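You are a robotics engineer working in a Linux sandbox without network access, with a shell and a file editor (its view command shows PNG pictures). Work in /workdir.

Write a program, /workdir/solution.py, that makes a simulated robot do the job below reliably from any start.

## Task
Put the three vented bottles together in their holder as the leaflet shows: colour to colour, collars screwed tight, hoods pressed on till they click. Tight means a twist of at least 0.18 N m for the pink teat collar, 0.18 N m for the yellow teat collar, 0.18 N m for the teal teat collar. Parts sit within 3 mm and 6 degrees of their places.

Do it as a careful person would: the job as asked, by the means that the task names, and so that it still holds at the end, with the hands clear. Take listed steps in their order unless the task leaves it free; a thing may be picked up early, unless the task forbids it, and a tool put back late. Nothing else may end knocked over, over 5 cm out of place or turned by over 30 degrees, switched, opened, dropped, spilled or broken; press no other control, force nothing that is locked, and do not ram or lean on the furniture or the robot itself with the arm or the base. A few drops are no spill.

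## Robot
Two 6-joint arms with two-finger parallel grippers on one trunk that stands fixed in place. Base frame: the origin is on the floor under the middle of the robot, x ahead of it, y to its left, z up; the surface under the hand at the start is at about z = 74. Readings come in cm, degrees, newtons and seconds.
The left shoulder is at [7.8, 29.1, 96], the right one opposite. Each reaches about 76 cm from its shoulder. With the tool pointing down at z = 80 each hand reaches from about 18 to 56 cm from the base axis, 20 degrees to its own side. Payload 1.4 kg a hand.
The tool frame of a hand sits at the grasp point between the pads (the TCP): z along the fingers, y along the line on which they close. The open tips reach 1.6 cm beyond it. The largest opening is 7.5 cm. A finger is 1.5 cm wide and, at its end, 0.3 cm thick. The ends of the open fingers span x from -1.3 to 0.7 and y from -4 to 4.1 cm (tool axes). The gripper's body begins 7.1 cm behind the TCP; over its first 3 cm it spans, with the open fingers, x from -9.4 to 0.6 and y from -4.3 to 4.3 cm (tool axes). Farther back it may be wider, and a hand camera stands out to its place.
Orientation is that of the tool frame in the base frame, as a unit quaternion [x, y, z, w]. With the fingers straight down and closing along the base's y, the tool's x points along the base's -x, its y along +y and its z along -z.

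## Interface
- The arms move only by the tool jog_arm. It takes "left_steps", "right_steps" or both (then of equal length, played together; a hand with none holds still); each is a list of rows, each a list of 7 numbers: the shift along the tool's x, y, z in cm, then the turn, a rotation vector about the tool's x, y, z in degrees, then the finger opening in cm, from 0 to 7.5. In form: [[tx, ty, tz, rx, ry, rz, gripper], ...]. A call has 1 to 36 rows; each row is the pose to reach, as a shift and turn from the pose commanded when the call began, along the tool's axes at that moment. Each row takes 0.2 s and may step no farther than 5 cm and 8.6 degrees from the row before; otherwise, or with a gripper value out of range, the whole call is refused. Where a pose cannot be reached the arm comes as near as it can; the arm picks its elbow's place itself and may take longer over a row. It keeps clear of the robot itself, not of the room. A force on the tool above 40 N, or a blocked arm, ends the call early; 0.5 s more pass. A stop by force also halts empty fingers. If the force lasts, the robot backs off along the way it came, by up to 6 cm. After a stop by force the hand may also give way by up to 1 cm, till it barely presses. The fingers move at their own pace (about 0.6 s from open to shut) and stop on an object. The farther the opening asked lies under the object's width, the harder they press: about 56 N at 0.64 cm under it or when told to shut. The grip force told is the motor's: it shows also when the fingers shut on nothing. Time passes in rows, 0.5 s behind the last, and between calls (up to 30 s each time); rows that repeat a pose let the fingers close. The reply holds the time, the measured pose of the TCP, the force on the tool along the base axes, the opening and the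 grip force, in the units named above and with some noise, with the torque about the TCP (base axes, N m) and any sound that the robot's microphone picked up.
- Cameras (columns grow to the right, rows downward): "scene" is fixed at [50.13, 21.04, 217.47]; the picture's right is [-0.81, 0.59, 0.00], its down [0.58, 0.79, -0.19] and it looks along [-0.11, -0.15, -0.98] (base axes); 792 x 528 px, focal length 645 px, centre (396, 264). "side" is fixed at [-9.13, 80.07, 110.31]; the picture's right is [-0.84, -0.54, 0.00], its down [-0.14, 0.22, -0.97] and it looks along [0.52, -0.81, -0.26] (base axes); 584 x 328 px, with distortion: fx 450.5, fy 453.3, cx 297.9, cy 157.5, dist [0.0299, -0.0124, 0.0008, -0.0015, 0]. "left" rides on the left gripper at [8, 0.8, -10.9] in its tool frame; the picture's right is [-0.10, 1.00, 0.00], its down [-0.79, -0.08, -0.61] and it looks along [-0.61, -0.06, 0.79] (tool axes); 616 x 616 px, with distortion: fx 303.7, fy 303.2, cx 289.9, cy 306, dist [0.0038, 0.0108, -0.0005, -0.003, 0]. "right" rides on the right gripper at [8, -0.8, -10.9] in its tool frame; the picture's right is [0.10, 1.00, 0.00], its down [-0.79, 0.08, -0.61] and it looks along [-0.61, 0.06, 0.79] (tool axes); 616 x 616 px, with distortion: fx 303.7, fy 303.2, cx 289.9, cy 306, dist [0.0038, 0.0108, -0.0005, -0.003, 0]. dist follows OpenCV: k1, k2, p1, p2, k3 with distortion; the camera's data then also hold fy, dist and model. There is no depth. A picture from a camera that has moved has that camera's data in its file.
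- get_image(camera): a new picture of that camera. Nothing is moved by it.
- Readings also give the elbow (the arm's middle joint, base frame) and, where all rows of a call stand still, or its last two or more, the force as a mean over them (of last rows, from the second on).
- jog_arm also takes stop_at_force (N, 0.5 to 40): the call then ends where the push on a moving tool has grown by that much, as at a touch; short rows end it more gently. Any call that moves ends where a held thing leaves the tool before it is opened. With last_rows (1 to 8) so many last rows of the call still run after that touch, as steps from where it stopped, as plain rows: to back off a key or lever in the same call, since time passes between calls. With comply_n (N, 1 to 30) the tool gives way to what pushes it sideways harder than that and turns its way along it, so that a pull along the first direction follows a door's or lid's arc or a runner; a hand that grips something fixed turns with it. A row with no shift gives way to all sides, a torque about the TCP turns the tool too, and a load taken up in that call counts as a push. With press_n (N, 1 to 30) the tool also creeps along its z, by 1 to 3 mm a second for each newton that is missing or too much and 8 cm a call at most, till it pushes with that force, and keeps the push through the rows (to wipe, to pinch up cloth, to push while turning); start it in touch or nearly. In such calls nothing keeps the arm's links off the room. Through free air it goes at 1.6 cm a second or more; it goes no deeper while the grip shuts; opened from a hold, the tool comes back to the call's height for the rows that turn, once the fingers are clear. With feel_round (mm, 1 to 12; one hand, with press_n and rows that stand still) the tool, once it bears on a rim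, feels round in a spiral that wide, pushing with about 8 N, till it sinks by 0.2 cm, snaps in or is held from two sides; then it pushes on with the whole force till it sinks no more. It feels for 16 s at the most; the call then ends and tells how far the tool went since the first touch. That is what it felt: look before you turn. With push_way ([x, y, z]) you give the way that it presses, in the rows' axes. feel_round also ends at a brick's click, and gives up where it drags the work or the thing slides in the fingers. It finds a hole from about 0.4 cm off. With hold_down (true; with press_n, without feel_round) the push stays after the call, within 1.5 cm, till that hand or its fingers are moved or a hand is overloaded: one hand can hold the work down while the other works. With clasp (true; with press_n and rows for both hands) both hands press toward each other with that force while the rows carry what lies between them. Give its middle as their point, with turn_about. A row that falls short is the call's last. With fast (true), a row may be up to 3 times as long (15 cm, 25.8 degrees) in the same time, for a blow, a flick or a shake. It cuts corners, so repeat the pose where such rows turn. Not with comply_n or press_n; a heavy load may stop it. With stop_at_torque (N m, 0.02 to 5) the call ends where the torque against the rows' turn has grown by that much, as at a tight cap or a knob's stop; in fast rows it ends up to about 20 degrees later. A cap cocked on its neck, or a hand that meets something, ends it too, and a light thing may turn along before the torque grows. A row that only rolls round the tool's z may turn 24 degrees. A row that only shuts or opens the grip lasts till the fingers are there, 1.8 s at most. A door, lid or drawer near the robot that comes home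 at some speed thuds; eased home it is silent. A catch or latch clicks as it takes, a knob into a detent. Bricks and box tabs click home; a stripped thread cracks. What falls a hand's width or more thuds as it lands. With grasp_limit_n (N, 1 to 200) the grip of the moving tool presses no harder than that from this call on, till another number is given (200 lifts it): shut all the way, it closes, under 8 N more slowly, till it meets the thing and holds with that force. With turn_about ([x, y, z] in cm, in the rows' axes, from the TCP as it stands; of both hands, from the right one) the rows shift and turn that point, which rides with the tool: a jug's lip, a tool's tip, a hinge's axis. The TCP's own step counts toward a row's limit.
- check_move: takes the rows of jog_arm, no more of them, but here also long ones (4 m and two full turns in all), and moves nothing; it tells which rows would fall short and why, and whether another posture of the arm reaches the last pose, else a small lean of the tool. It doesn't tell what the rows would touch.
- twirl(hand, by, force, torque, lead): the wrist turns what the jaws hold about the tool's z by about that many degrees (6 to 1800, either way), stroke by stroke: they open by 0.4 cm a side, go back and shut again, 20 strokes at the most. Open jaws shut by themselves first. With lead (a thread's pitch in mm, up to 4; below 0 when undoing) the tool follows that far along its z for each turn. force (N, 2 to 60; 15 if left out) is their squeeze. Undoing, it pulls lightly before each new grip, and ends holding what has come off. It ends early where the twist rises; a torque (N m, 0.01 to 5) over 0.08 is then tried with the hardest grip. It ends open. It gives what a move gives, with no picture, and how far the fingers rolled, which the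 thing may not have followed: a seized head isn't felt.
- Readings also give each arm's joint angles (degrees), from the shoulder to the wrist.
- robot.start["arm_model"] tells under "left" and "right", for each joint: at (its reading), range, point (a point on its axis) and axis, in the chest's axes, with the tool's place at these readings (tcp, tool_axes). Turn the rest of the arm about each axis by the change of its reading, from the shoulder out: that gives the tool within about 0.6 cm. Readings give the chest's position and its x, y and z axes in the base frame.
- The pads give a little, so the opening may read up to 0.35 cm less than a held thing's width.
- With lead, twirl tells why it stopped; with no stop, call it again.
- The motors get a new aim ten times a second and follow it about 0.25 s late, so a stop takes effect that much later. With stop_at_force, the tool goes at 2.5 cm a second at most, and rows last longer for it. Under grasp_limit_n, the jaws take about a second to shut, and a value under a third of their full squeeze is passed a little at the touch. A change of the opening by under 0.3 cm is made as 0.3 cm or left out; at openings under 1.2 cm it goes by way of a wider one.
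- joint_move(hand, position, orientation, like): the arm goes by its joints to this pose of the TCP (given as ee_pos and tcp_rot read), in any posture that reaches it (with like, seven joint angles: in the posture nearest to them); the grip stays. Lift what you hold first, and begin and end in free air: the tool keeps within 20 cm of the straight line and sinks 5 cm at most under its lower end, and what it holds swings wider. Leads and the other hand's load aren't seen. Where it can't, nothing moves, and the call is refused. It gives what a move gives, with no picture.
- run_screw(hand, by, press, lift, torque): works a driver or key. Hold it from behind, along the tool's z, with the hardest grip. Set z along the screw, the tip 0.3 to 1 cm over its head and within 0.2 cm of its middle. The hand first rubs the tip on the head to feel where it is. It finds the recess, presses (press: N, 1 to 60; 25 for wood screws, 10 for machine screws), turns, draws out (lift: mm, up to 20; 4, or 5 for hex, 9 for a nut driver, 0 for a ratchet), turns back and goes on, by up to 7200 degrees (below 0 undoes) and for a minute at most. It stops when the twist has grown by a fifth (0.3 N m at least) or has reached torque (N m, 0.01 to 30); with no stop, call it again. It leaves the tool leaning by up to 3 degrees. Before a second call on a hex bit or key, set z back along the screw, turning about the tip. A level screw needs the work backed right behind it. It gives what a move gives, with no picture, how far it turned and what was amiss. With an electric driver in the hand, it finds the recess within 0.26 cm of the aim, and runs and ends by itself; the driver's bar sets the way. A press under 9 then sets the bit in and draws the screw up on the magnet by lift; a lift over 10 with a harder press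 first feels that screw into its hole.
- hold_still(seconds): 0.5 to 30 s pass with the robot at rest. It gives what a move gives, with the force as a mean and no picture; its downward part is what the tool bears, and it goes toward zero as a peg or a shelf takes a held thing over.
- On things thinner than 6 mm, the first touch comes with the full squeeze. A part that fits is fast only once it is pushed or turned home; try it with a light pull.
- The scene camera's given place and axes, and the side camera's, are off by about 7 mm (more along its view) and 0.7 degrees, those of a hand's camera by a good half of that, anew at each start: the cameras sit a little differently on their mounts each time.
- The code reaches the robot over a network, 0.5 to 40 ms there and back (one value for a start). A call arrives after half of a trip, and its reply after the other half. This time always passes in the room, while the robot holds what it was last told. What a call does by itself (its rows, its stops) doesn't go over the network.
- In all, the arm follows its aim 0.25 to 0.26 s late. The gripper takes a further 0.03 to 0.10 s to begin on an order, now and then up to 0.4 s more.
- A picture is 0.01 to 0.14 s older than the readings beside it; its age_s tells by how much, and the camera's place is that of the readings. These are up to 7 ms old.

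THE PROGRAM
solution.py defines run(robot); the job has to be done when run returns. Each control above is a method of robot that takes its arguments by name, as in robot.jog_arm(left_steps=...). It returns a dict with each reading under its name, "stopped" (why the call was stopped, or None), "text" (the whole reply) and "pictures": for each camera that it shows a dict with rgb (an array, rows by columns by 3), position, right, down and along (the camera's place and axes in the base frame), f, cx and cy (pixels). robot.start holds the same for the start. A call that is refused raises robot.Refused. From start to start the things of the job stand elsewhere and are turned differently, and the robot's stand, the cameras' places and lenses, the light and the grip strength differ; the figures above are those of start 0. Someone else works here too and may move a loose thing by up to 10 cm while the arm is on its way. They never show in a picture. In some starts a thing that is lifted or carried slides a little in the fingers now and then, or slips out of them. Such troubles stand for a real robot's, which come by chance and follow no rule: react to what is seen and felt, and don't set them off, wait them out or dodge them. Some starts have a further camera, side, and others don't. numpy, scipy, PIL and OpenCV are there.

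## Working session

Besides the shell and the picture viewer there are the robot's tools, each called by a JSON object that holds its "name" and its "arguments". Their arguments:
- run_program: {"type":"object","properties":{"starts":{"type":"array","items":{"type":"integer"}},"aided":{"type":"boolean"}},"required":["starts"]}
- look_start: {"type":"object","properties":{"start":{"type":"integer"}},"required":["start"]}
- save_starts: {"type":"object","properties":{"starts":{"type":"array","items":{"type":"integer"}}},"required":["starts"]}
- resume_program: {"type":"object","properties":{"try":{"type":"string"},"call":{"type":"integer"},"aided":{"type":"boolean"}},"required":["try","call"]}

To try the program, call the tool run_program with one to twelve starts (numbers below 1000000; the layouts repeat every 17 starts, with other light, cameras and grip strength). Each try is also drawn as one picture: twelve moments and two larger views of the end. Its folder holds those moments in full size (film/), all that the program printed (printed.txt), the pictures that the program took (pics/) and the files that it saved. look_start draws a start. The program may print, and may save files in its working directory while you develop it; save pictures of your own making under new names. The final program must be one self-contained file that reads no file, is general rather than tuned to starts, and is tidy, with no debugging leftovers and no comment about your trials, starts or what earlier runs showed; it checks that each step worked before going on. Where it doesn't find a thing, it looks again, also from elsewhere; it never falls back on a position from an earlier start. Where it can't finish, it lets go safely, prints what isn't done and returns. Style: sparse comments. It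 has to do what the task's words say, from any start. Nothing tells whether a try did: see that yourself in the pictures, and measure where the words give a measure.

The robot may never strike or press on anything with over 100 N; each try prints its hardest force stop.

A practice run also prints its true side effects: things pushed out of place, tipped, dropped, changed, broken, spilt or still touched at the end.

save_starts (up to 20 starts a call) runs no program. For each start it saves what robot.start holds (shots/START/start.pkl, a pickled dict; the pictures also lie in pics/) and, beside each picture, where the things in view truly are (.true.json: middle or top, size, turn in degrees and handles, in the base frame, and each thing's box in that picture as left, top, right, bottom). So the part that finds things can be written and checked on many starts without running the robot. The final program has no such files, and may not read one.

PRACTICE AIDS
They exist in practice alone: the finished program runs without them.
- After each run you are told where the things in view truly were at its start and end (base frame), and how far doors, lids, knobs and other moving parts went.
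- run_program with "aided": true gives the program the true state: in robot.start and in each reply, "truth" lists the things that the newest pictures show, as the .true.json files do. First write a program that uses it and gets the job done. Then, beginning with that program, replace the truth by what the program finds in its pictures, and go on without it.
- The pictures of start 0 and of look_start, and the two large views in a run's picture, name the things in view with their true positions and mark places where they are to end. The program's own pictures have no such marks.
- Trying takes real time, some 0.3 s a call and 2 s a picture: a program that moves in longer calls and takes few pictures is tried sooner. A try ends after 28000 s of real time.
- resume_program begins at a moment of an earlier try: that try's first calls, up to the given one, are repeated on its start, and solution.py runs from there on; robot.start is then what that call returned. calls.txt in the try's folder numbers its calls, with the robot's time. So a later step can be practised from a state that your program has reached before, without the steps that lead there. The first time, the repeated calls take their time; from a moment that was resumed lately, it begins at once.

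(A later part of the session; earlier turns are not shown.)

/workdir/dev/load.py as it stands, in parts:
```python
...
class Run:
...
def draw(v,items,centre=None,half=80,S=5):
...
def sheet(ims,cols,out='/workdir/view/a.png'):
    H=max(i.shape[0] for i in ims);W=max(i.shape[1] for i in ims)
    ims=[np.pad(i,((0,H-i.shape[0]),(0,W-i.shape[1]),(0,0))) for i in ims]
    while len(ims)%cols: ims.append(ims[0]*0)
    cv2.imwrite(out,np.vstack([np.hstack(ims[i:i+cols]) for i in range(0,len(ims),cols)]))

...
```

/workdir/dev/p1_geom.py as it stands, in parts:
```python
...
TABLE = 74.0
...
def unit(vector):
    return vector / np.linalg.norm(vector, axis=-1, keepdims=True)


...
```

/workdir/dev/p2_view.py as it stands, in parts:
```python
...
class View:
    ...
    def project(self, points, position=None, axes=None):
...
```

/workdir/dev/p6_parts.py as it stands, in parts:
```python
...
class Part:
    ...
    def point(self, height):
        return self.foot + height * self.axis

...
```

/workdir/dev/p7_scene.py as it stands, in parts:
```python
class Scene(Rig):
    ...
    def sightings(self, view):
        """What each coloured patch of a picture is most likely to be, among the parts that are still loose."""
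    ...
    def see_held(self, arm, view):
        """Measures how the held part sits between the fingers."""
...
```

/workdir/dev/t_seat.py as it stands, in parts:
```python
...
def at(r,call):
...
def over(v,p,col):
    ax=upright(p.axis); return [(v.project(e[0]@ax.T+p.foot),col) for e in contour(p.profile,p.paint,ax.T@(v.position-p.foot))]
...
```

```bash
cd /workdir/runs; sed -n 215,258p 020_start4/printed.txt | cut -c1-250; echo; sed -n 150,230p 020_start10/printed.txt | grep -v "cross\|settle\|  at " | cut -c1-250; echo ...; sed -n 415,460p 020_start10/printed.txt | grep -v "cross\|settle\|  at " | cut -c1-250
```

```text
[180]       settle [-0.06 -0.08 -0.37] [ 0.35 -0.13  0.04 -0.11  0.52 -0.12]
[181]       settle [ 0.09 -0.2  -0.36] [ 0.34 -0.34 -0.   -0.16  0.46 -0.16]
[182]       settle [-0.06  0.08  0.19] [ 0.44 -0.45 -0.27  0.06  0.41  0.04]
[183]       settle [0.03 0.04 0.23] [ 0.4  -0.35 -0.22  0.01  0.43 -0.12]
[184]       settle [ 0.09 -0.15  0.08] [ 0.35 -0.19 -0.19  0.02  0.27 -0.16]
[185]       held pink collar [-0.   -0.01  0.  ] [-0.  0. -0.] [(0.55), (0.55), np.float32(0.0)] ERR [ 0.81  1.78 -1.14] tilt 13
[185]       holder [-0.01 -0.03 -0.09] 0.78
[185]       seat pink bottle [-0.2  -0.    0.01] [0.01 0.   1.  ] 0.81 ERR [-0.02 -0.07 -0.  ] tilt 0
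[185]    over pink collar [ 0.07 -0.12] 1.09 0.29 TRUE miss [-0.7 -2. ] tilt 13 foot 88.7
[186]    down 0 0 0.05 [ 0.7 -0.2  1.3]
[187]    down 0 0 0.54 [1.1 0.4 3.8]
[189]       settle [-0.11  0.05  0.02] [ 0.48 -0.07 -0.3   0.04  0.41  0.16]
[190]       settle [-0.17  0.03  0.23] [ 0.44  0.02 -0.45  0.13  0.49  0.13]
[191]       settle [0.02 0.11 0.07] [ 0.33  0.13 -0.24 -0.32  0.42  0.04]
[192]       settle [ 0.11  0.08 -0.2 ] [ 0.24  0.15 -0.22 -0.19  0.25 -0.11]
[193]       settle [-0.   -0.17 -0.6 ] [ 0.3  -0.21  0.11 -0.28  0.37 -0.2 ]
[194]    down 0.2 0 0.43 [ 0.6 -0.8  4. ]
[196]       settle [0.01 0.19 0.28] [ 0.36 -0.44 -0.27  0.1   0.37 -0.1 ]
[197]       settle [-0.02  0.04  0.11] [ 0.29 -0.4  -0.02 -0.01  0.42 -0.05]
[198]    down -0.2 0 0.52 [1.4 0.2 5.3]
[200]       settle [ 0.   -0.08  0.34] [ 0.29 -0.4  -0.02 -0.01  0.42 -0.05]
[201]       settle [-0.13 -0.07 -0.06] [ 0.35 -0.18  0.09 -0.31  0.47 -0.04]
[202]       settle [-0.03  0.15  0.07] [ 0.3   0.   -0.29 -0.09  0.41  0.02]
[203]       settle [ 0.13 -0.04  0.03] [ 0.22 -0.05 -0.15 -0.12  0.41 -0.03]
[204]       settle [ 0.18 -0.1   0.14] [ 0.34 -0.07 -0.11 -0.06  0.53 -0.02]
[205]    down 0.1 0.2 0.52 [1.4 1.  4.1]
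[207]       settle [-0.11 -0.06 -0.29] [ 0.48 -0.1   0.15 -0.32  0.6   0.1 ]
[208]       settle [-0.16 -0.04  0.11] [ 0.38 -0.12 -0.17 -0.09  0.32 -0.07]
[209]       settle [ 0.22  0.07 -0.13] [ 0.32  0.11 -0.38 -0.1   0.28 -0.18]
[210]       settle [0.03 0.03 0.04] [ 0.37 -0.32  0.2  -0.41  0.31  0.06]
[211]    down 0.1 -0.2 0.6 [3.2 1.9 5.7]
[213]       settle [-0.12  0.01 -0.13] [ 0.37 -0.32  0.2  -0.41  0.31  0.06]
[214]       settle [-0.18  0.13  0.11] [ 0.34 -0.17 -0.29  0.1   0.35 -0.15]
[215]       settle [ 0.14 -0.07  0.26] [ 0.14 -0.02 -0.4   0.15  0.15 -0.25]
[216]       settle [-0.17 -0.03  0.06] [ 0.26  0.19 -0.47  0.24  0.24 -0.1 ]
[217]       settle [ 0.09 -0.22 -0.13] [ 0.24  0.28 -0.47  0.01  0.4  -0.02]
[218]    down 0.4 0 -0.52 [-0.9 -0.9  2. ]
[222]       holder [0.19 0.01 0.14] 0.65
[222]       seat pink bottle [-0.06 -0.03  0.07] [0. 0. 1.] 0.81 ERR [ 0.05 -0.08  0.06] tilt 0
[222]    check pink collar [-0.2  -0.43  0.37] 4.93 0.43 ERR [0.74 1.27 0.39] tilt 43
Trying again: the pink collar does not sit in its place.
[223]    TRUE pink teat collar [41.0, 7.0, 87.4] yaw 118.0 tilt 43 [83.3, 91.5]
[223]  left p [ 27.74  40.05 101.3 ] qerr [-0.25 -0.7   0.05 -0.72 -0.02 -0.15] F [ 0.3 -0.5 -0.4] T [0.07 0.   0.03] w 3.64 0.1
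[223]  right p [40.32  6.   92.8 ] qerr [-0.49  0.88  0.73 -0.18 -0.49 -0.08] F [ 0.2 -0.6 -1.6] T [ 0.02 -0.05 -0.01] w 6.99 0.1

[135]       held vent for the yellow bottle [ 0.01  0.   -0.02] [ 0. -0. -0.] [(0.79)] ERR [ 0.09  0.04 -0.16] tilt 0
[135]       holder [-0.08  0.08  0.1 ] 0.86
[135]       seat yellow bottle [-0.03 -0.12 -0.07] [0. 0. 1.] 0.77 ERR [ 0.07 -0.01 -0.08] tilt 0
[135]    over vent for the yellow bottle [ 0.08 -0.01] 1.02 0.25 TRUE miss [0. 0.] tilt 0 foot 86.6
[136]    down 0 0 0.05 [0.4 0.7 0.7]
[137]    down 0 0 -0.09 [-0.9  0.   0.3]
[141]       holder [-0.    0.03  0.01] 0.89
[141]       seat yellow bottle [-0.04 -0.09 -0.04] [0. 0. 1.] 0.83 ERR [ 0.07  0.01 -0.05] tilt 0
[141]    check vent for the yellow bottle [-0.14 -0.02  0.04] 2.5 0.75 ERR [ 0.09 -0.03  0.07] tilt 0
[141] MARK install vent pink
[141]    plan vent for the pink bottle left [ 0.06  3.67 25.  ] 3.64 44.66
[143]    pick vent for the pink bottle [-0.12 -0.02 -0.05] 0.76 ERR [ 0.39  0.14 -0.04] tilt 0
[146]    grip [ 0.05 -0.06 -0.17] 3.23
Trying again: the vent for the pink bottle was not gripped.
[149]    TRUE vent tube [41.7, -4.8, 82.0] yaw 171.0 tilt 0 [77.0, 87.1]
[149]    TRUE vent tube [51.9, 33.1, 80.2] yaw -96.0 tilt 0 [75.2, 85.3]
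[149]    TRUE vent tube [41.0, 3.1, 82.0] yaw -155.0 tilt 0 [77.0, 87.1]
[149]  left p [50.   32.78 88.4 ] qerr [ 0.05  0.78  0.78 -0.72 -0.03  0.29] F [-0.2 -0.5 -1. ] T [ 0.05 -0.07  0.06] w 3.61 0.1
[149]  right p [ 27.68 -40.06 101.03] qerr [-0.15 -0.19  0.22  0.26 -0.27 -0.09] F [ 0.   0.1 -0.7] T [ 0.02  0.   -0.01] w 7.49 0.0
[149]    plan vent for the pink bottle left [ 0.06  3.66 25.  ] 3.63 44.53
[151]    pick vent for the pink bottle [ 0.14 -0.02  0.  ] 0.74 ERR [ 0.43  0.11 -0.03] tilt 0
[154]    grip [ 0.22 -0.07  0.01] 1.63
[157]       held vent for the pink bottle [ 0.05  0.02 -0.09] [ 0.  0. -0.] [(0.82)] ERR [ 0.22 -0.05 -0.11] tilt 0
[157]       holder [ 0.07 -0.03 -0.09] 0.91
[157]       seat pink bottle [-0.14 -0.05 -0.09] [0.01 0.   1.  ] 0.78 ERR [ 0.09 -0.08 -0.1 ] tilt 0
[157]    over vent for the pink bottle [-0.07 -0.09] 1.07 0.5 TRUE miss [-0.1 -0.1] tilt 0 foot 86.7
[159]       held vent for the pink bottle [ 0.02 -0.01 -0.02] [-0.  0.  0.] [(0.79)] ERR [ 0.2   0.01 -0.23] tilt 0
[159]       holder [-0.02  0.06  0.04] 0.92
[159]       seat pink bottle [-0.13 -0.07 -0.11] [0. 0. 1.] 0.74 ERR [ 0.09 -0.09 -0.12] tilt 0
[159]    over vent for the pink bottle [0.01 0.05] 0.85 0.25 TRUE miss [-0.1  0. ] tilt 0 foot 86.5
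[160]    down 0 0 0.04 [0.1 0.5 2.6]
[161]    down 0 0 -0.07 [-0.8  2.   2.2]
[165]       holder [0.01 0.05 0.05] 0.89
[165]       seat pink bottle [-0.17  0.    0.02] [ 0. -0.  1.] 0.81 ERR [ 0.05 -0.04  0.01] tilt 0
[165]    check vent for the pink bottle [-0.07  0.06  0.09] 2.31 0.7 ERR [ 0.   -0.03  0.12] tilt 0
[165] MARK install collar pink
[165]    plan pink collar right [ 1.81 61.03 30.  ] 1.01 19.01
[168]    pick pink collar [-0.03 -0.2   0.31] 0.88 ERR [ 0.26 -0.18  0.29] tilt 0
[171]    grip [-0.14 -0.02 -0.12] 4.33
[174]       held pink collar [ 0.24  0.24 -0.4 ] [-0.  0.  0.] [(0.52), (0.49), (0.21)] ERR [ 0.23  0.43 -0.47] tilt 1
[174]       holder [-0.23  0.1   0.23] 0.71
[174]       seat pink bottle [-0.16  0.03 -0.05] [ 0.01 -0.01  1.  ] 0.82 ERR [ 0.09 -0.04 -0.06] tilt 0
[174]    over pink collar [0.66 0.23] 0.75 0.19 TRUE miss [ 0.3 -0.2] tilt 1 foot 88.3
[178]       held pink collar [ 0.16  0.3  -0.62] [ 0.12  0.15 -0.02] [(0.48), (0.41), (0.2), (0.62)] ERR [ 0.92  0.98 -1.18] tilt 0
[178]       holder [-0.05  0.03 -0.1 ] 0.72
[178]       seat pink bottle [-0.13  0.02 -0.04] [ 0.01 -0.01  1.  ] 0.81 ERR [ 0.1  -0.05 -0.06] tilt 0
[178]    over pink collar [0.2  0.26] 0.49 11.1 TRUE miss [-0.3 -0.4] tilt 0 foot 88.7
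[181]       held pink collar [ 0.14  0.12 -0.07] [ 0. -0. -0.] [(0.57), (0.58), (0.13)] ERR [ 1.15  1.26 -0.92] tilt 11
[181]       holder [ 0.01 -0.01  0.31] 0.63
[181]       seat pink bottle [-0.17  0.04 -0.07] [ 0.02 -0.01  1.  ] 0.82 ERR [ 0.11 -0.03 -0.08] tilt 0
[181]    over pink collar [0.08 0.04] 1.0 0.36 TRUE miss [-0.9 -1.3] tilt 11 foot 88.5
[182]    down 0 0 0.04 [0.4 0.  0.8]
[183]    down 0 0 -0.23 [1.3 1.6 3.5]
[187]       holder [ 0.02  0.04 -0.44] 0.53
[187]       seat pink bottle [-0.07 -0.04  0.06] [ 0. -0.  1.] 0.87 ERR [ 0.05 -0.08  0.05] tilt 0
[187]    check pink collar [-0.41 -0.36  0.32] 8.22 0.49 ERR [1.09 0.7  0.33] tilt 43
Trying again: the pink collar does not sit in its place.
[188]    TRUE pink teat collar [38.7, 10.0, 87.4] yaw -12.0 tilt 43 [83.3, 91.5]
[188]  left p [ 27.86  40.05 100.98] qerr [ 0.14  0.49 -0.15 -0.37 -0.22  0.33] F [2.2 0.2 0.1] T [-0.03 -0.04  0.04] w 3.65 0.0
[188]  right p [37.65  9.44 92.75] qerr [-0.06  1.21  0.35 -0.18  0.12 -0.06] F [ 0.   0.  -2.4] T [ 0.   -0.04  0.01] w 7.03 0.0
[188]    plan pink collar left [ 6.91 38.55 25.  ] -31.11 37.85
[191]    pick pink collar [ 0.15 -0.15  0.02] 0.56 ERR [1.22 0.53 0.34] tilt 43
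[194]    grip [ 0.07  0.09 -0.25] 4.33
[197]       held pink collar [ 0.27 -0.08  0.17] [-0.37  0.22 -0.1 ] [(0.26), (0.24), (0.15), (0.18), (0.51)] ERR [ 0.54 -0.19  0.05] tilt 35
[197]       holder [ 0.26 -0.03  0.11] 0.92
...
[400]    over pink hood [0.36 0.22] 0.73 0.42 TRUE miss [ 0.2 -0.3] tilt 0 foot 90.7
[403]       held pink hood [ 0.03  0.1  -0.07] [ 0. -0. -0.] [(0.63), (0.63), (0.12)] ERR [ 0.39  0.45 -0.56] tilt 1
[403]       holder [ 0.   -0.07  0.04] 0.6
[403]       seat pink bottle [-0.   -0.02 -0.01] [0.01 0.   1.  ] 0.83 ERR [ 0.13 -0.05 -0.02] tilt 0
[403]    over pink hood [0.12 0.18] 0.94 0.35 TRUE miss [-0.1 -0.4] tilt 1 foot 91.0
[409]       held pink hood [-0.04 -0.09 -0.02] [ 0. -0. -0.] [(0.72)] ERR [ 0.51  0.52 -0.59] tilt 1
[409]       holder [ 0.03 -0.02 -0.14] 0.62
[409]       seat pink bottle [-0.01 -0.02  0.  ] [0.01 0.   1.  ] 0.8 ERR [ 0.12 -0.05 -0.01] tilt 0
[409]    over pink hood [-0.11 -0.11] 0.61 0.37 TRUE miss [-0.4 -0.7] tilt 1 foot 90.6
[410]    down 0 0 0.06 [1.1 0.6 0.7]
[411]    down 0 0 -0.06 [2.1 1.9 3.4]
[415]       holder [ 0.05  0.01 -0.16] 0.62
[415]       seat pink bottle [-0.   -0.08  0.05] [0. 0. 1.] 0.84 ERR [ 0.02 -0.01  0.04] tilt 0
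[415]    check pink hood [-0.39 -0.39 -0.01] 4.96 0.72 ERR [ 0.2   0.11 -0.22] tilt 12
Trying again: the pink hood does not sit in its place.
[416]    TRUE pink bottle hood [39.8, 10.7, 88.2] yaw 54.0 tilt 12 [85.4, 91.0]
[416]  left p [ 28.05  40.05 100.91] qerr [ 0.13 -0.44  0.5  -0.67 -0.46 -0.3 ] F [ 0.6 -1.4 -0.6] T [ 0.04 -0.03 -0.03] w 7.49 0.1
[416]  right p [38.24  9.92 93.04] qerr [-0.16  0.77  1.44 -1.08 -0.14 -0.02] F [-0.1 -1.4 -1.6] T [ 0.04 -0.01  0.04] w 7.03 0.0
[416]    plan pink hood left [ 7.92 38.54 25.  ] -31.13 37.97
[419]    pick pink hood [ 0.01 -0.11  0.1 ] 0.73 ERR [ 0.27 -0.08 -0.11] tilt 12
[422]    grip [ 0.07 -0.04 -0.13] 4.33
[425]       held pink hood [ 0.21 -0.09  0.02] [-0. -0.  0.] [(0.73)] ERR [ 0.49 -0.06 -0.07] tilt 7
[425]       holder [ 0.36 -0.01  0.07] 0.91
[425]       seat pink bottle [-0.   -0.04 -0.01] [0. 0. 1.] 0.82 ERR [ 0.02  0.03 -0.02] tilt 0
[425]    over pink hood [-0.31  0.02] 1.03 0.16 TRUE miss [-0.4  0.1] tilt 7 foot 90.4
[427]       held pink hood [ 0.08 -0.07 -0.11] [-0.01 -0.01 -0.  ] [(0.75)] ERR [ 0.09 -0.32 -0.28] tilt 8
[427]       holder [-0.17 -0.17 -0.29] 0.89
[427]       seat pink bottle [-0.   -0.07 -0.03] [0. 0. 1.] 0.79 ERR [ 0.02  0.   -0.04] tilt 0
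[427]    over pink hood [0.19 0.15] 0.92 0.76 TRUE miss [0.  0.3] tilt 8 foot 90.4
[430]       held pink hood [-0.03  0.04  0.05] [-0.01 -0.01 -0.  ] [(0.83)] ERR [ 0.16 -0.13 -0.25] tilt 7
[430]       holder [0.01 0.01 0.07] 0.92
[430]       seat pink bottle [-0.02 -0.06 -0.03] [0.01 0.   1.  ] 0.79 ERR [ 0.01  0.01 -0.04] tilt 0
[430]    over pink hood [0.01 0.06] 1.05 0.49 TRUE miss [-0.1  0.2] tilt 7 foot 90.5
```

```bash
cd /workdir/runs; sed -n 190,216p 020_start4/printed.txt | grep -v "cross\|settle\|  at " | cut -c1-250; cd ../dev; cat > t_a.py <<'E'
import sys; sys.argv=sys.argv[:1]
exec(open('/workdir/dev/t_seat.py').read())
ims=[]
for run,calls in (('020_start4',(173,177,179,185)),('020_start10',(174,178,181,400))):
    r=Run(run)
    for call in calls:
        g,arm,v=at(r,call); print(run,call)
        if not arm.held: continue
        p0=arm.held.at(arm.held.foot,arm.held.axis)
        g.see_held(arm,v); p=arm.held
        ims.append(draw(v,over(v,p,(0,255,0)),v.project(p.point(2)),110,2))
sheet(ims,4)
E
python3 t_a.py
```

```text
[163]    pick pink collar [-0.08 -0.36  0.4 ] 0.88 ERR [ 0.46 -0.9   0.37] tilt 0
[166]    grip [-0.58 -0.34 -0.16] 4.28
[169]       held pink collar [ 0.19  0.63 -0.7 ] [-0.  0.  0.] [(0.46), (0.52), (0.25)] ERR [-0.08  0.69 -0.78] tilt 0
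[169]       holder [-0.38 -0.02  0.08] 0.76
[169]       seat pink bottle [-0.18 -0.    0.02] [0.01 0.   1.  ] 0.82 ERR [-0.02 -0.06  0.01] tilt 0
[169]    over pink collar [0.65 0.34] 0.05 0.76 TRUE miss [ 0.4 -0.4] tilt 0 foot 87.9
[173]       held pink collar [ 0.03  0.16 -0.56] [ 0.08  0.18 -0.02] [(0.5), (0.5), (0.26), (0.58)] ERR [ 0.61  1.32 -1.43] tilt 1
[173]       holder [-0.03 -0.05 -0.15] 0.84
[173]       seat pink bottle [-0.19 -0.    0.02] [0.01 0.   1.  ] 0.78 ERR [-0.02 -0.07  0.01] tilt 0
[173]    over pink collar [0.09 0.24] 0.55 11.38 TRUE miss [-0.3 -0.7] tilt 1 foot 89.0
[179]       held pink collar [ 0.08  0.2  -0.08] [-0.  0. -0.] [(0.6), (0.6), (0.08)] ERR [ 0.79  1.8  -1.13] tilt 13
[179]       holder [-0.06  0.03  0.14] 0.75
[179]       seat pink bottle [-0.2  -0.02  0.03] [0.01 0.   1.  ] 0.82 ERR [-0.03 -0.08  0.02] tilt 0
[179]    over pink collar [0.32 0.26] 0.9 0.17 TRUE miss [-0.5 -1.6] tilt 13 foot 88.5
020_start4 173
      held pink collar [ 0.03  0.16 -0.56] [ 0.08  0.18 -0.02] [np.float64(0.5), np.float64(0.5), np.float64(0.26), np.float64(0.58)] ERR [ 0.61  1.32 -1.43] tilt 1
020_start4 177
      held pink collar [ 0.08  0.2  -0.08] [-0.  0. -0.] [np.float64(0.6), np.float64(0.6), np.float64(0.08)] ERR [ 0.79  1.8  -1.13] tilt 13
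020_start4 179
      held pink collar [ 0.08  0.2  -0.08] [-0.  0. -0.] [np.float64(0.6), np.float64(0.6), np.float64(0.08)] ERR [ 0.79  1.8  -1.13] tilt 13
020_start4 185
      held pink collar [-0.   -0.01  0.  ] [-0.  0. -0.] [np.float64(0.55), np.float64(0.55), np.float32(0.0)] ERR [ 0.81  1.78 -1.14] tilt 13
020_start10 174
      held pink collar [ 0.24  0.24 -0.4 ] [-0.  0.  0.] [np.float64(0.52), np.float64(0.49), np.float64(0.21)] ERR [ 0.23  0.43 -0.47] tilt 1
020_start10 178
      held pink collar [ 0.16  0.3  -0.62] [ 0.12  0.15 -0.02] [np.float64(0.48), np.float64(0.41), np.float64(0.2), np.float64(0.62)] ERR [ 0.92  0.98 -1.18] tilt 0
020_start10 181
      held pink collar [ 0.14  0.12 -0.07] [ 0. -0. -0.] [np.float64(0.57), np.float64(0.58), np.float64(0.13)] ERR [ 1.15  1.26 -0.92] tilt 11
020_start10 400
      held pink hood [ 0.18  0.4  -0.3 ] [ 0. -0. -0.] [np.float64(0.58), np.float64(0.59), np.float64(0.13)] ERR [ 0.01  0.49 -0.47] tilt 0
```

View /workdir/view/a.png

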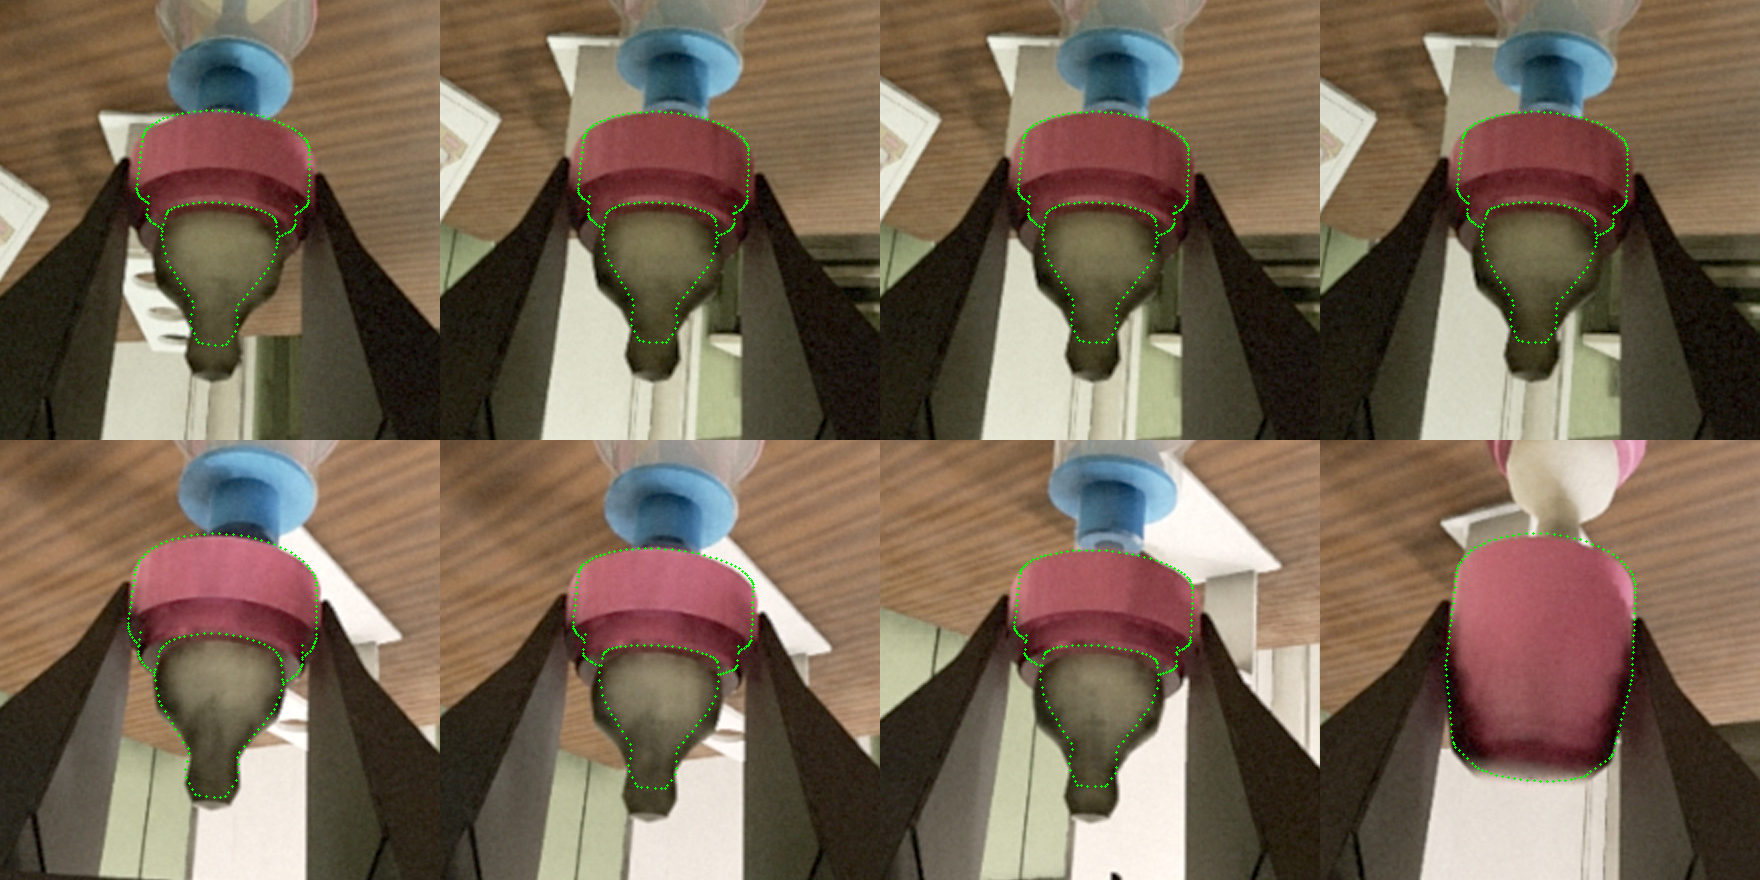

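```bash
cd /workdir/runs; sed -n 520,600p 020_start7/printed.txt | grep -v "cross\|settle\|  at " | cut -c1-250; for s in 1 2 4 5 6 7 8 9 10 11 12; do echo "== $s"; grep "  held " 020_start$s/printed.txt | awk '{print}' | sed 's/np.float32//g' | cut -c1-200 | python3 -c "
import sys,re
last=None
for l in sys.stdin:
    m=re.match(r'\[(\d+)\]\s+held (.*?) \[(.*?)\] \[(.*?)\] \[(.*?)\] ERR \[(.*?)\] tilt (\d+)',l)
    if not m: continue
    d=[float(x) for x in m[3].split()]; e=[float(x) for x in m[6].split()]
    if max(map(abs,d))>0.42 or max(map(abs,e))>0.45 or int(m[7])>2: print(m[1],m[2],d,'ERR',e,'tilt',m[7],m[5])
"; done
```

```text
[154]    check yellow bottle [-0.07  0.07  0.04] 0.68 0.81 ERR [0.04 0.07 0.03] tilt 0
[154] MARK install bottle pink
[154]    plan pink bottle left [ 0.37  9.68 30.  ] 9.52 31.17
[156]    pick pink bottle [-0.2  -0.08 -0.33] 0.9 ERR [-0.41  0.25 -0.34] tilt 0
[159]    grip [-0.26 -0.12 -0.16] 4.54
[162]       held pink bottle [-0.07  0.14 -0.02] [ 0.01 -0.01 -0.  ] [(0.82)] ERR [-0.02  0.15 -0.22] tilt 1
[162]       holder [-0.15  0.28  0.37] 0.78
[162]    over pink bottle [ 0.   -0.06] 0.99 1.03 TRUE miss [-0.1  -0.02] tilt 1 foot 78.8
[166]       held pink bottle [ 0.02 -0.   -0.03] [ 0. -0. -0.] [(0.75)] ERR [ 0.06 -0.27 -0.22] tilt 0
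[166]       holder [-0.11 -0.17 -0.28] 0.77
[166]    over pink bottle [0.12 0.07] 0.99 0.24 TRUE miss [-0.    0.18] tilt 0 foot 78.9
[167]    down 0 0 0.05 [1.5 1.1 1.6]
[168]    down 0 0 -0.22 [-0.7  1.   0.9]
[172]       holder [ 0.15 -0.01  0.07] 0.9
[172]    check pink bottle [ 0.02  0.14 -0.07] 0.49 0.83 ERR [ 0.13 -0.04 -0.08] tilt 0
[172] MARK install vent teal
[172]    plan vent for the teal bottle left [  1.29 -25.38  30.  ] 14.46 45.17
[174]    pick vent for the teal bottle [-0.32  0.23 -0.16] 0.73 ERR [-0.49  0.33 -0.14] tilt 0
[177]    grip [-0.13 -0.03 -0.16] 1.67
[180]       held vent for the teal bottle [0.07 0.07 0.19] [-0.02  0.01 -0.  ] [(0.76)] ERR [-0.05  0.22  0.63] tilt 1
[180]       holder [ 0.41 -0.05 -0.29] 0.6
[180]       seat teal bottle [ 0.02 -0.11  0.12] [0. 0. 1.] 0.76 ERR [ 0.02 -0.01  0.11] tilt 0
[180]    over vent for the teal bottle [-0.46  0.27] 1.11 0.92 TRUE miss [-0.1  0. ] tilt 1 foot 85.9
[183]       held vent for the teal bottle [-0.24  0.1   0.33] [-0.02  0.01 -0.  ] [(0.75)] ERR [-0.82  0.3   0.95] tilt 2
[183]       holder [-0.01 -0.07 -0.12] 0.71
[183]       seat teal bottle [ 0.   -0.12  0.16] [0. 0. 1.] 0.78 ERR [ 0.01 -0.01  0.15] tilt 0
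[183]    over vent for the teal bottle [-0.22  0.13] 1.13 1.06 TRUE miss [ 0.5 -0.2] tilt 2 foot 85.5
[184]    down 0 0 -0.48 [ 4.4 -4.9  0.8]
[185]    down 0 0 0.68 [ 1.  -1.6  3.6]
[190]    down 0.2 0 0.64 [ 1.  -0.4  5.1]
[193]    down -0.2 0 0.62 [ 1.7 -0.2  4.8]
[200]    down 0.1 0.2 0.66 [ 1.3 -0.8  4. ]
[203]    down 0.1 -0.2 0.65 [ 2.  -1.1  4. ]
[210]    down 0.4 0 0.72 [ 2.9 -2.2  5. ]
Trying again: the vent for the teal bottle does not go down into its place.
[213]    TRUE vent tube [47.4, -2.6, 91.4] yaw -69.0 tilt 4 [86.2, 96.6]
[213]    TRUE vent tube [50.7, 36.6, 80.2] yaw -74.0 tilt 0 [75.2, 85.3]
[213]    TRUE vent tube [52.2, 31.3, 80.2] yaw -74.0 tilt 0 [75.2, 85.3]
[213]  left p [47.77 -3.23 97.01] qerr [-0.17 -0.61  0.47 -0.4  -0.47 -0.02] F [-0.6  0.5 -0.6] T [-0.07  0.   -0.01] w 1.69 11.7
[213]  right p [ 27.77 -40.14 100.96] qerr [-0.11  0.22 -0.01  0.23 -0.13 -0.35] F [ 0.5 -0.7  1.3] T [0.03 0.02 0.04] w 7.51 0.0
[215]       held vent for the teal bottle [-0.48  0.31  0.18] [ 0.03 -0.02 -0.  ] [(0.75)] ERR [-0.65  0.81  1.09] tilt 6
[215]       holder [0.1  0.19 0.09] 0.57
[215]       seat teal bottle [-0.15  0.01  0.07] [0.   0.01 1.  ] 0.75 ERR [0.05 0.02 0.06] tilt 0
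[215]    over vent for the teal bottle [-0.46 -0.17] 1.47 1.68 TRUE miss [ 0.5 -0.8] tilt 6 foot 85.7
[218]       held vent for the teal bottle [-0.03  0.02  0.09] [-0.01  0.    0.  ] [(0.73)] ERR [-1.05  0.38  1.26] tilt 5
[218]       holder [-0.05 -0.28 -0.51] 0.6
[218]       seat teal bottle [-0.19  0.09  0.16] [0. 0. 1.] 0.77 ERR [0.02 0.09 0.15] tilt 0
[218]    over vent for the teal bottle [0.03 0.39] 0.94 0.12 TRUE miss [ 1.  -0.2] tilt 5 foot 85.0
[220]       held vent for the teal bottle [-0.05  0.03  0.06] [-0.  0.  0.] [(0.75)] ERR [-1.1   0.73  1.34] tilt 5
[220]       holder [-0.02  0.07 -0.05] 0.61
[220]       seat teal bottle [-0.18  0.03  0.16] [0. 0. 1.] 0.77 ERR [0.03 0.03 0.15] tilt 0
[220]    over vent for the teal bottle [-0.1   0.12] 1.02 0.12 TRUE miss [ 1.  -0.5] tilt 5 foot 85.0
[221]    down 0 0 -0.21 [ 4.2 -2.7  0.5]
== 1
== 2
405 pink hood [-0.01, 0.03, -0.01] ERR [-0.04, 0.51, -0.17] tilt 1 (0.76)
== 4
169 pink collar [0.19, 0.63, -0.7] ERR [-0.08, 0.69, -0.78] tilt 0 (0.46), (0.52), (0.25)
173 pink collar [0.03, 0.16, -0.56] ERR [0.61, 1.32, -1.43] tilt 1 (0.5), (0.5), (0.26), (0.58)
179 pink collar [0.08, 0.2, -0.08] ERR [0.79, 1.8, -1.13] tilt 13 (0.6), (0.6), (0.08)
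185 pink collar [-0.0, -0.01, 0.0] ERR [0.81, 1.78, -1.14] tilt 13 (0.55), (0.55), (0.0)
== 5
467 pink hood [0.07, 0.15, -0.15] ERR [0.08, 0.47, -0.1] tilt 1 (0.68)
479 pink hood [0.02, 0.0, 0.04] ERR [0.06, 0.51, -0.17] tilt 0 (0.72)
== 6
534 yellow hood [-0.03, 0.24, -0.32] ERR [-0.07, 0.52, -0.42] tilt 1 (0.53), (0.57), (0.19)
537 yellow hood [0.01, 0.57, -0.5] ERR [0.16, 0.89, -0.88] tilt 1 (0.54), (0.58), (0.17)
540 yellow hood [-0.01, 0.05, -0.03] ERR [0.12, 0.94, -0.89] tilt 1 (0.57), (0.59), (0.38)
571 teal hood [-0.04, 0.24, -0.3] ERR [-0.09, 0.63, -0.34] tilt 0 (0.59), (0.59), (0.2)
== 7
180 vent for the teal bottle [0.07, 0.07, 0.19] ERR [-0.05, 0.22, 0.63] tilt 1 (0.76)
183 vent for the teal bottle [-0.24, 0.1, 0.33] ERR [-0.82, 0.3, 0.95] tilt 2 (0.75)
215 vent for the teal bottle [-0.48, 0.31, 0.18] ERR [-0.65, 0.81, 1.09] tilt 6 (0.75)
218 vent for the teal bottle [-0.03, 0.02, 0.09] ERR [-1.05, 0.38, 1.26] tilt 5 (0.73)
220 vent for the teal bottle [-0.05, 0.03, 0.06] ERR [-1.1, 0.73, 1.34] tilt 5 (0.75)
247 vent for the teal bottle [-0.5, 0.28, -0.01] ERR [-0.91, 0.74, 1.2] tilt 9 (0.75)
251 vent for the teal bottle [0.01, -0.0, -0.0] ERR [-1.02, 0.68, 1.22] tilt 5 (0.75)
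== 8
== 9
== 10
174 pink collar [0.24, 0.24, -0.4] ERR [0.23, 0.43, -0.47] tilt 1 (0.52), (0.49), (0.21)
178 pink collar [0.16, 0.3, -0.62] ERR [0.92, 0.98, -1.18] tilt 0 (0.48), (0.41), (0.2), (0.62)
181 pink collar [0.14, 0.12, -0.07] ERR [1.15, 1.26, -0.92] tilt 11 (0.57), (0.58), (0.13)
197 pink collar [0.27, -0.08, 0.17] ERR [0.54, -0.19, 0.05] tilt 35 (0.26), (0.24), (0.15), (0.18), (0.51)
199 pink collar [-0.0, 0.0, 0.02] ERR [0.15, -0.29, -0.02] tilt 9 (0.53), (0.47), (0.36)
201 pink collar [0.0, -0.0, -0.0] ERR [0.42, -0.33, -0.04] tilt 9 (0.55), (0.54), (0.36)
400 pink hood [0.18, 0.4, -0.3] ERR [0.01, 0.49, -0.47] tilt 0 (0.58), (0.59), (0.13)
403 pink hood [0.03, 0.1, -0.07] ERR [0.39, 0.45, -0.56] tilt 1 (0.63), (0.63), (0.12)
409 pink hood [-0.04, -0.09, -0.02] ERR [0.51, 0.52, -0.59] tilt 1 (0.72)
425 pink hood [0.21, -0.09, 0.02] ERR [0.49, -0.06, -0.07] tilt 7 (0.73)
427 pink hood [0.08, -0.07, -0.11] ERR [0.09, -0.32, -0.28] tilt 8 (0.75)
430 pink hood [-0.03, 0.04, 0.05] ERR [0.16, -0.13, -0.25] tilt 7 (0.83)
== 11
== 12
151 vent for the pink bottle [-0.11, 0.08, 0.18] ERR [-0.45, 0.24, 0.5] tilt 2 (0.75)
166 pink collar [0.06, 0.05, -0.43] ERR [0.04, 0.1, 0.11] tilt 1 (0.79)
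404 pink hood [0.01, 0.03, -0.02] ERR [0.07, 0.46, -0.3] tilt 0 (0.75)
```

```bash
cd /workdir/runs; sed -n 486,506p 020_start6/printed.txt | cut -c1-420; sed -n 330,354p 020_start9/printed.txt | cut -c1-420; grep -l check_move */calls.txt; for s in 5 7 13; do grep "at teal bottle" 020_start$s/printed.txt | cut -c1-150 | awk '!s[$0]++' | head -24; done
```

```text
[269]       cross right [ 29.87 -16.26  82.22] [((0.0), 101)]
[271]    pick yellow collar [-0.11 -0.13  0.03] 0.88 ERR [ 0.21 -0.25  0.01] tilt 0
[273] jog_arm right hand out of reach, approached as far as the arm can: row 2 (row 2: the arm would meet the robot's body; short by 0.9 cm and 0.0 degrees)
Trying again: the right hand stopped short: out of reach.
[274]    TRUE yellow teat collar [29.9, -15.7, 76.6] yaw -18.0 tilt 0 [74.0, 79.2]
[274]  left p [ 28.03  40.07 101.11] qerr [ 0.03  0.27 -0.05 -0.62  0.19  0.25] F [2.1 0.4 1.7] T [ 0.03 -0.02  0.08] w 7.46 0.1
[274]  right p [ 29.64 -16.42  80.67] qerr [0. 0. 0. 0. 0. 0.] F [0.3 0.3 2.5] T [0.   0.08 0.  ] w 6.96 0.0
[275]    plan yellow collar right [ 1.67 30.32 30.  ] 29.8 27.87
[275]       cross right [ 29.76 -16.38  82.25] [((0.3), 106), ((0.3), 108), ((0.3), 110)]
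[277]    pick yellow collar [ 0.13 -0.11  0.05] 0.87 ERR [ 0.34 -0.36  0.05] tilt 0
[279] jog_arm right hand out of reach, approached as far as the arm can: row 7 (row 7: the arm would meet the robot's body; short by 0.6 cm and 0.0 degrees)
Trying again: the right hand stopped short: out of reach.
[280]    TRUE yellow teat collar [29.9, -15.7, 76.6] yaw -18.0 tilt 0 [74.0, 79.2]
[280]  left p [ 28.01  40.06 101.09] qerr [ 0.04  0.25  0.02 -0.63  0.19  0.25] F [ 1.9 -0.8  0.9] T [ 0.04 -0.02  0.  ] w 7.46 0.2
[280]  right p [ 29.74 -16.48  76.64] qerr [0. 0. 0. 0. 0. 0.] F [0.9 0.  1.7] T [-0.04  0.07  0.02] w 6.96 0.1
[281]    plan yellow collar right [ 1.86 79.91 25.  ] 29.47 27.94
[281]       cross right [ 30.25 -16.65  82.33] [((0.6), 106), ((0.6), 108), ((0.6), 110)]
[283]    pick yellow collar [-0.18  0.15 -0.02] 0.86 ERR [ 0.16 -0.2   0.03] tilt 0
[286]    grip [-0.16  0.01  0.05] 4.34
[287]       cross right [41.81  5.7  90.25] [((0.6), 90), ((0.0), 92)]
[289]       held yellow collar [-0.06 -0.13  0.05] [ 0. -0.  0.] [(0.74)] ERR [-0.15 -0.04  0.02] tilt 0
[298] MARK install collar teal
[298]    plan teal collar right [ 3.05 89.42 25.  ] 28.79 18.82
[298]       cross left [ 28.  40. 101.] [((0.0), 101)]
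[299]       cross right [ 22.49 -21.37  82.26] [((0.2), 101), ((0.2), 103), ((0.0), 105)]
[301]    pick teal collar [-0.28 -0.04  0.12] 0.75 ERR [-0.    0.08  0.1 ] tilt 0
[303] jog_arm right hand out of reach, approached as far as the arm can: row 1 (row 1: the arm would meet the robot's body; short by 0.6 cm and 0.0 degrees)
Trying again: the right hand stopped short: out of reach.
[304]    TRUE teal teat collar [22.5, -21.1, 76.6] yaw -3.0 tilt 0 [74.0, 79.2]
[304]  left p [ 27.91  40.02 101.04] qerr [ 0.18  0.32 -0.15 -0.51 -0.34 -0.45] F [ 2.5 -0.1  0.8] T [-0.06 -0.04 -0.05] w 7.46 0.1
[304]  right p [ 22.16 -21.44  81.17] qerr [0. 0. 0. 0. 0. 0.] F [ 0.3 -0.6  2. ] T [-0.07  0.03 -0.02] w 6.94 0.1
[305]    plan teal collar right [ 4.29 89.76 25.  ] 29.11 18.55
[305]       cross right [ 22.21 -21.41  82.38] [((0.0), 82)]
[307]    pick teal collar [ 0.02 -0.    0.  ] 0.75 ERR [0.02 0.07 0.1 ] tilt 0
[309] jog_arm right hand out of reach, approached as far as the arm can: row 3 (row 3: the arm would meet the robot's body; short by 0.5 cm and 0.0 degrees)
Trying again: the right hand stopped short: out of reach.
[310]    TRUE teal teat collar [22.5, -21.1, 76.6] yaw -3.0 tilt 0 [74.0, 79.2]
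[310]  left p [ 27.89  40.03 101.04] qerr [ 0.16  0.32 -0.14 -0.49 -0.33 -0.46] F [1.6 0.2 0. ] T [-0.03 -0.04  0.  ] w 7.46 0.0
[310]  right p [ 22.27 -21.44  79.53] qerr [0. 0. 0. 0. 0. 0.] F [0.5 0.5 1.7] T [-0.01  0.04  0.02] w 6.94 0.0
[311]    plan teal collar right [ 4.18 89.71 25.  ] 29.07 18.57
[311]       cross right [ 22.23 -21.41  82.38] [((0.0), 82)]
[313]    pick teal collar [ 0.02 -0.03  0.04] 0.74 ERR [0.04 0.05 0.14] tilt 0
[315] jog_arm right hand out of reach, approached as far as the arm can: row 2 (row 2: the arm would meet the robot's body; short by 0.9 cm and 0.0 degrees)
Trying again: the right hand stopped short: out of reach.
[316]    TRUE teal teat collar [22.5, -21.1, 76.6] yaw -3.0 tilt 0 [74.0, 79.2]
[316]  left p [ 27.87  40.03 101.04] qerr [ 0.09  0.3  -0.13 -0.47 -0.35 -0.35] F [1.4 0.  0.2] T [-0.02 -0.07  0.02] w 7.46 0.0
003_start0/calls.txt
[40]       at teal bottle None [] 
[44]       at teal bottle None [] 
[46]       at teal bottle None [] 
[48]       at teal bottle None [] 
[50]       at teal bottle None [] 
[52]       at teal bottle None [(0.42)] 
[54]       at teal bottle None [(0.42)] 
[56]       at teal bottle None [(0.42)] 
[59]       at teal bottle None [] 
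[61]       at teal bottle None [] 
[63]       at teal bottle None [] 
[65]       at teal bottle None [] 
[67]       at teal bottle None [] 
[69]       at teal bottle None [] 
[71]       at teal bottle None [] 
[74]       at teal bottle None [] 
[76]       at teal bottle None [] 
[78]       at teal bottle None [] 
[80]       at teal bottle None [(0.72)] 
[82]       at teal bottle None [(0.72)] 
[87]       at teal bottle None [] 
[89]       at teal bottle None [] 
[91]       at teal bottle None [] 
[93]       at teal bottle None [] 
[40]       at teal bottle None [(0.37)] 
[44]       at teal bottle None [] 
[46]       at teal bottle None [] 
[48]       at teal bottle None [] 
[50]       at teal bottle None [] 
[52]       at teal bottle None [] 
[54]       at teal bottle None [] 
[56]       at teal bottle None [] 
[59]       at teal bottle None [] 
[61]       at teal bottle None [] 
[63]       at teal bottle None [] 
[65]       at teal bottle None [] 
[67]       at teal bottle None [] 
[69]       at teal bottle None [] 
[71]       at teal bottle None [] 
[74]       at teal bottle None [(0.41)] 
[76]       at teal bottle None [(0.41)] 
[78]       at teal bottle None [(0.41)] 
[80]       at teal bottle None [(0.41)] 
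[82]       at teal bottle None [(0.41)] 
[84]       at teal bottle None [(0.71)] 
[86]       at teal bottle None [(0.71)] 
[91]       at teal bottle None [(0.38)] 
[93]       at teal bottle None [(0.38)] 
[40]       at teal bottle None [] 
[42]       at teal bottle None [] 
[46]       at teal bottle None [] 
[48]       at teal bottle None [] 
[50]       at teal bottle None [] 
[52]       at teal bottle None [] 
[54]       at teal bottle None [] 
[57]       at teal bottle None [] 
[59]       at teal bottle None [] 
[61]       at teal bottle None [] 
[63]       at teal bottle None [] 
[65]       at teal bottle None [] 
[68]       at teal bottle None [] 
[70]       at teal bottle None [] 
[72]       at teal bottle None [] 
[74]       at teal bottle None [] 
[76]       at teal bottle None [] 
[78]       at teal bottle None [(0.7)] 
[80]       at teal bottle None [(0.7)] 
[85]       at teal bottle None [] 
[87]       at teal bottle None [] 
[89]       at teal bottle None [] 
[91]       at teal bottle None [] 
[93]       at teal bottle None [] 
```

```bash
cd /workdir/dev; cat > t_a.py <<'E'
import sys; sys.argv=sys.argv[:1]
exec(open('/workdir/dev/t_seat.py').read())
ims=[]
for run in ('020_start13','020_start5','020_start7'):
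    r=Run(run)
    k=0
    for n in sorted(r.by):
        i=r.by[n][1]
        if i<45 or r.log[i][1]['camera']!='left': continue
        g,arm,v=at(r,i+1)
        t=[t for t in r.start['truth'] if t['name']=='teal vented bottle']
        if not t: t=[SPY.T['teal vented bottle']]
        p=g.parts['bottle','teal'].at([*t[0]['centre'][:2],TABLE])
        print(run,i+1,t[0]['centre'],[(str(s),round(q,2)) for s,q,_ in g.sightings(v) if s.name=='bottle'], unit(v.position-p.foot)[2])
        im=draw(v,over(v,p,(0,255,0)),None,S=1); ims.append(cv2.resize(im,None,fx=.6,fy=.6,interpolation=cv2.INTER_AREA))
        k+=1
        if k==5: break
sheet(ims,5)
E
python3 t_a.py
```

```text
020_start13 46 [26.0, 32.3, 79.2] [('yellow bottle', np.float64(0.83)), ('pink bottle', np.float64(0.87))] 0.980124267325
020_start13 48 [26.0, 32.3, 79.2] [('yellow bottle', np.float64(0.84)), ('pink bottle', np.float64(0.86))] 0.9876371073847243
020_start13 50 [26.0, 32.3, 79.2] [('pink bottle', np.float64(0.9))] 0.9553942984630921
020_start13 52 [26.0, 32.3, 79.2] [] 0.9768853085526849
020_start13 54 [26.0, 32.3, 79.2] [] 0.9928866912121741
020_start5 46 [26.6, 35.7, 79.2] [] 0.9885034752601106
020_start5 48 [26.6, 35.7, 79.2] [('yellow bottle', np.float64(0.77)), ('pink bottle', np.float64(0.84))] 0.9970337750417632
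020_start5 50 [26.6, 35.7, 79.2] [('pink bottle', np.float64(0.88))] 0.9362926971164505
020_start5 52 [26.6, 35.7, 79.2] [('teal bottle', np.float64(0.42)), ('pink bottle', np.float64(0.86))] 0.9622311500561779
020_start5 54 [26.6, 35.7, 79.2] [('pink bottle', np.float64(0.37))] 0.9605141205291193
020_start7 46 [25.9, 33.0, 79.2] [('yellow bottle', np.float64(0.84))] 0.985391784523195
020_start7 48 [25.9, 33.0, 79.2] [('yellow bottle', np.float64(0.84))] 0.9935928479851235
020_start7 50 [25.9, 33.0, 79.2] [('pink bottle', np.float64(0.9))] 0.9459858005621965
020_start7 52 [25.9, 33.0, 79.2] [('yellow bottle', np.float64(0.8)), ('pink bottle', np.float64(0.87))] 0.9772932684910864
020_start7 54 [25.9, 33.0, 79.2] [] 0.9490587505100434
```

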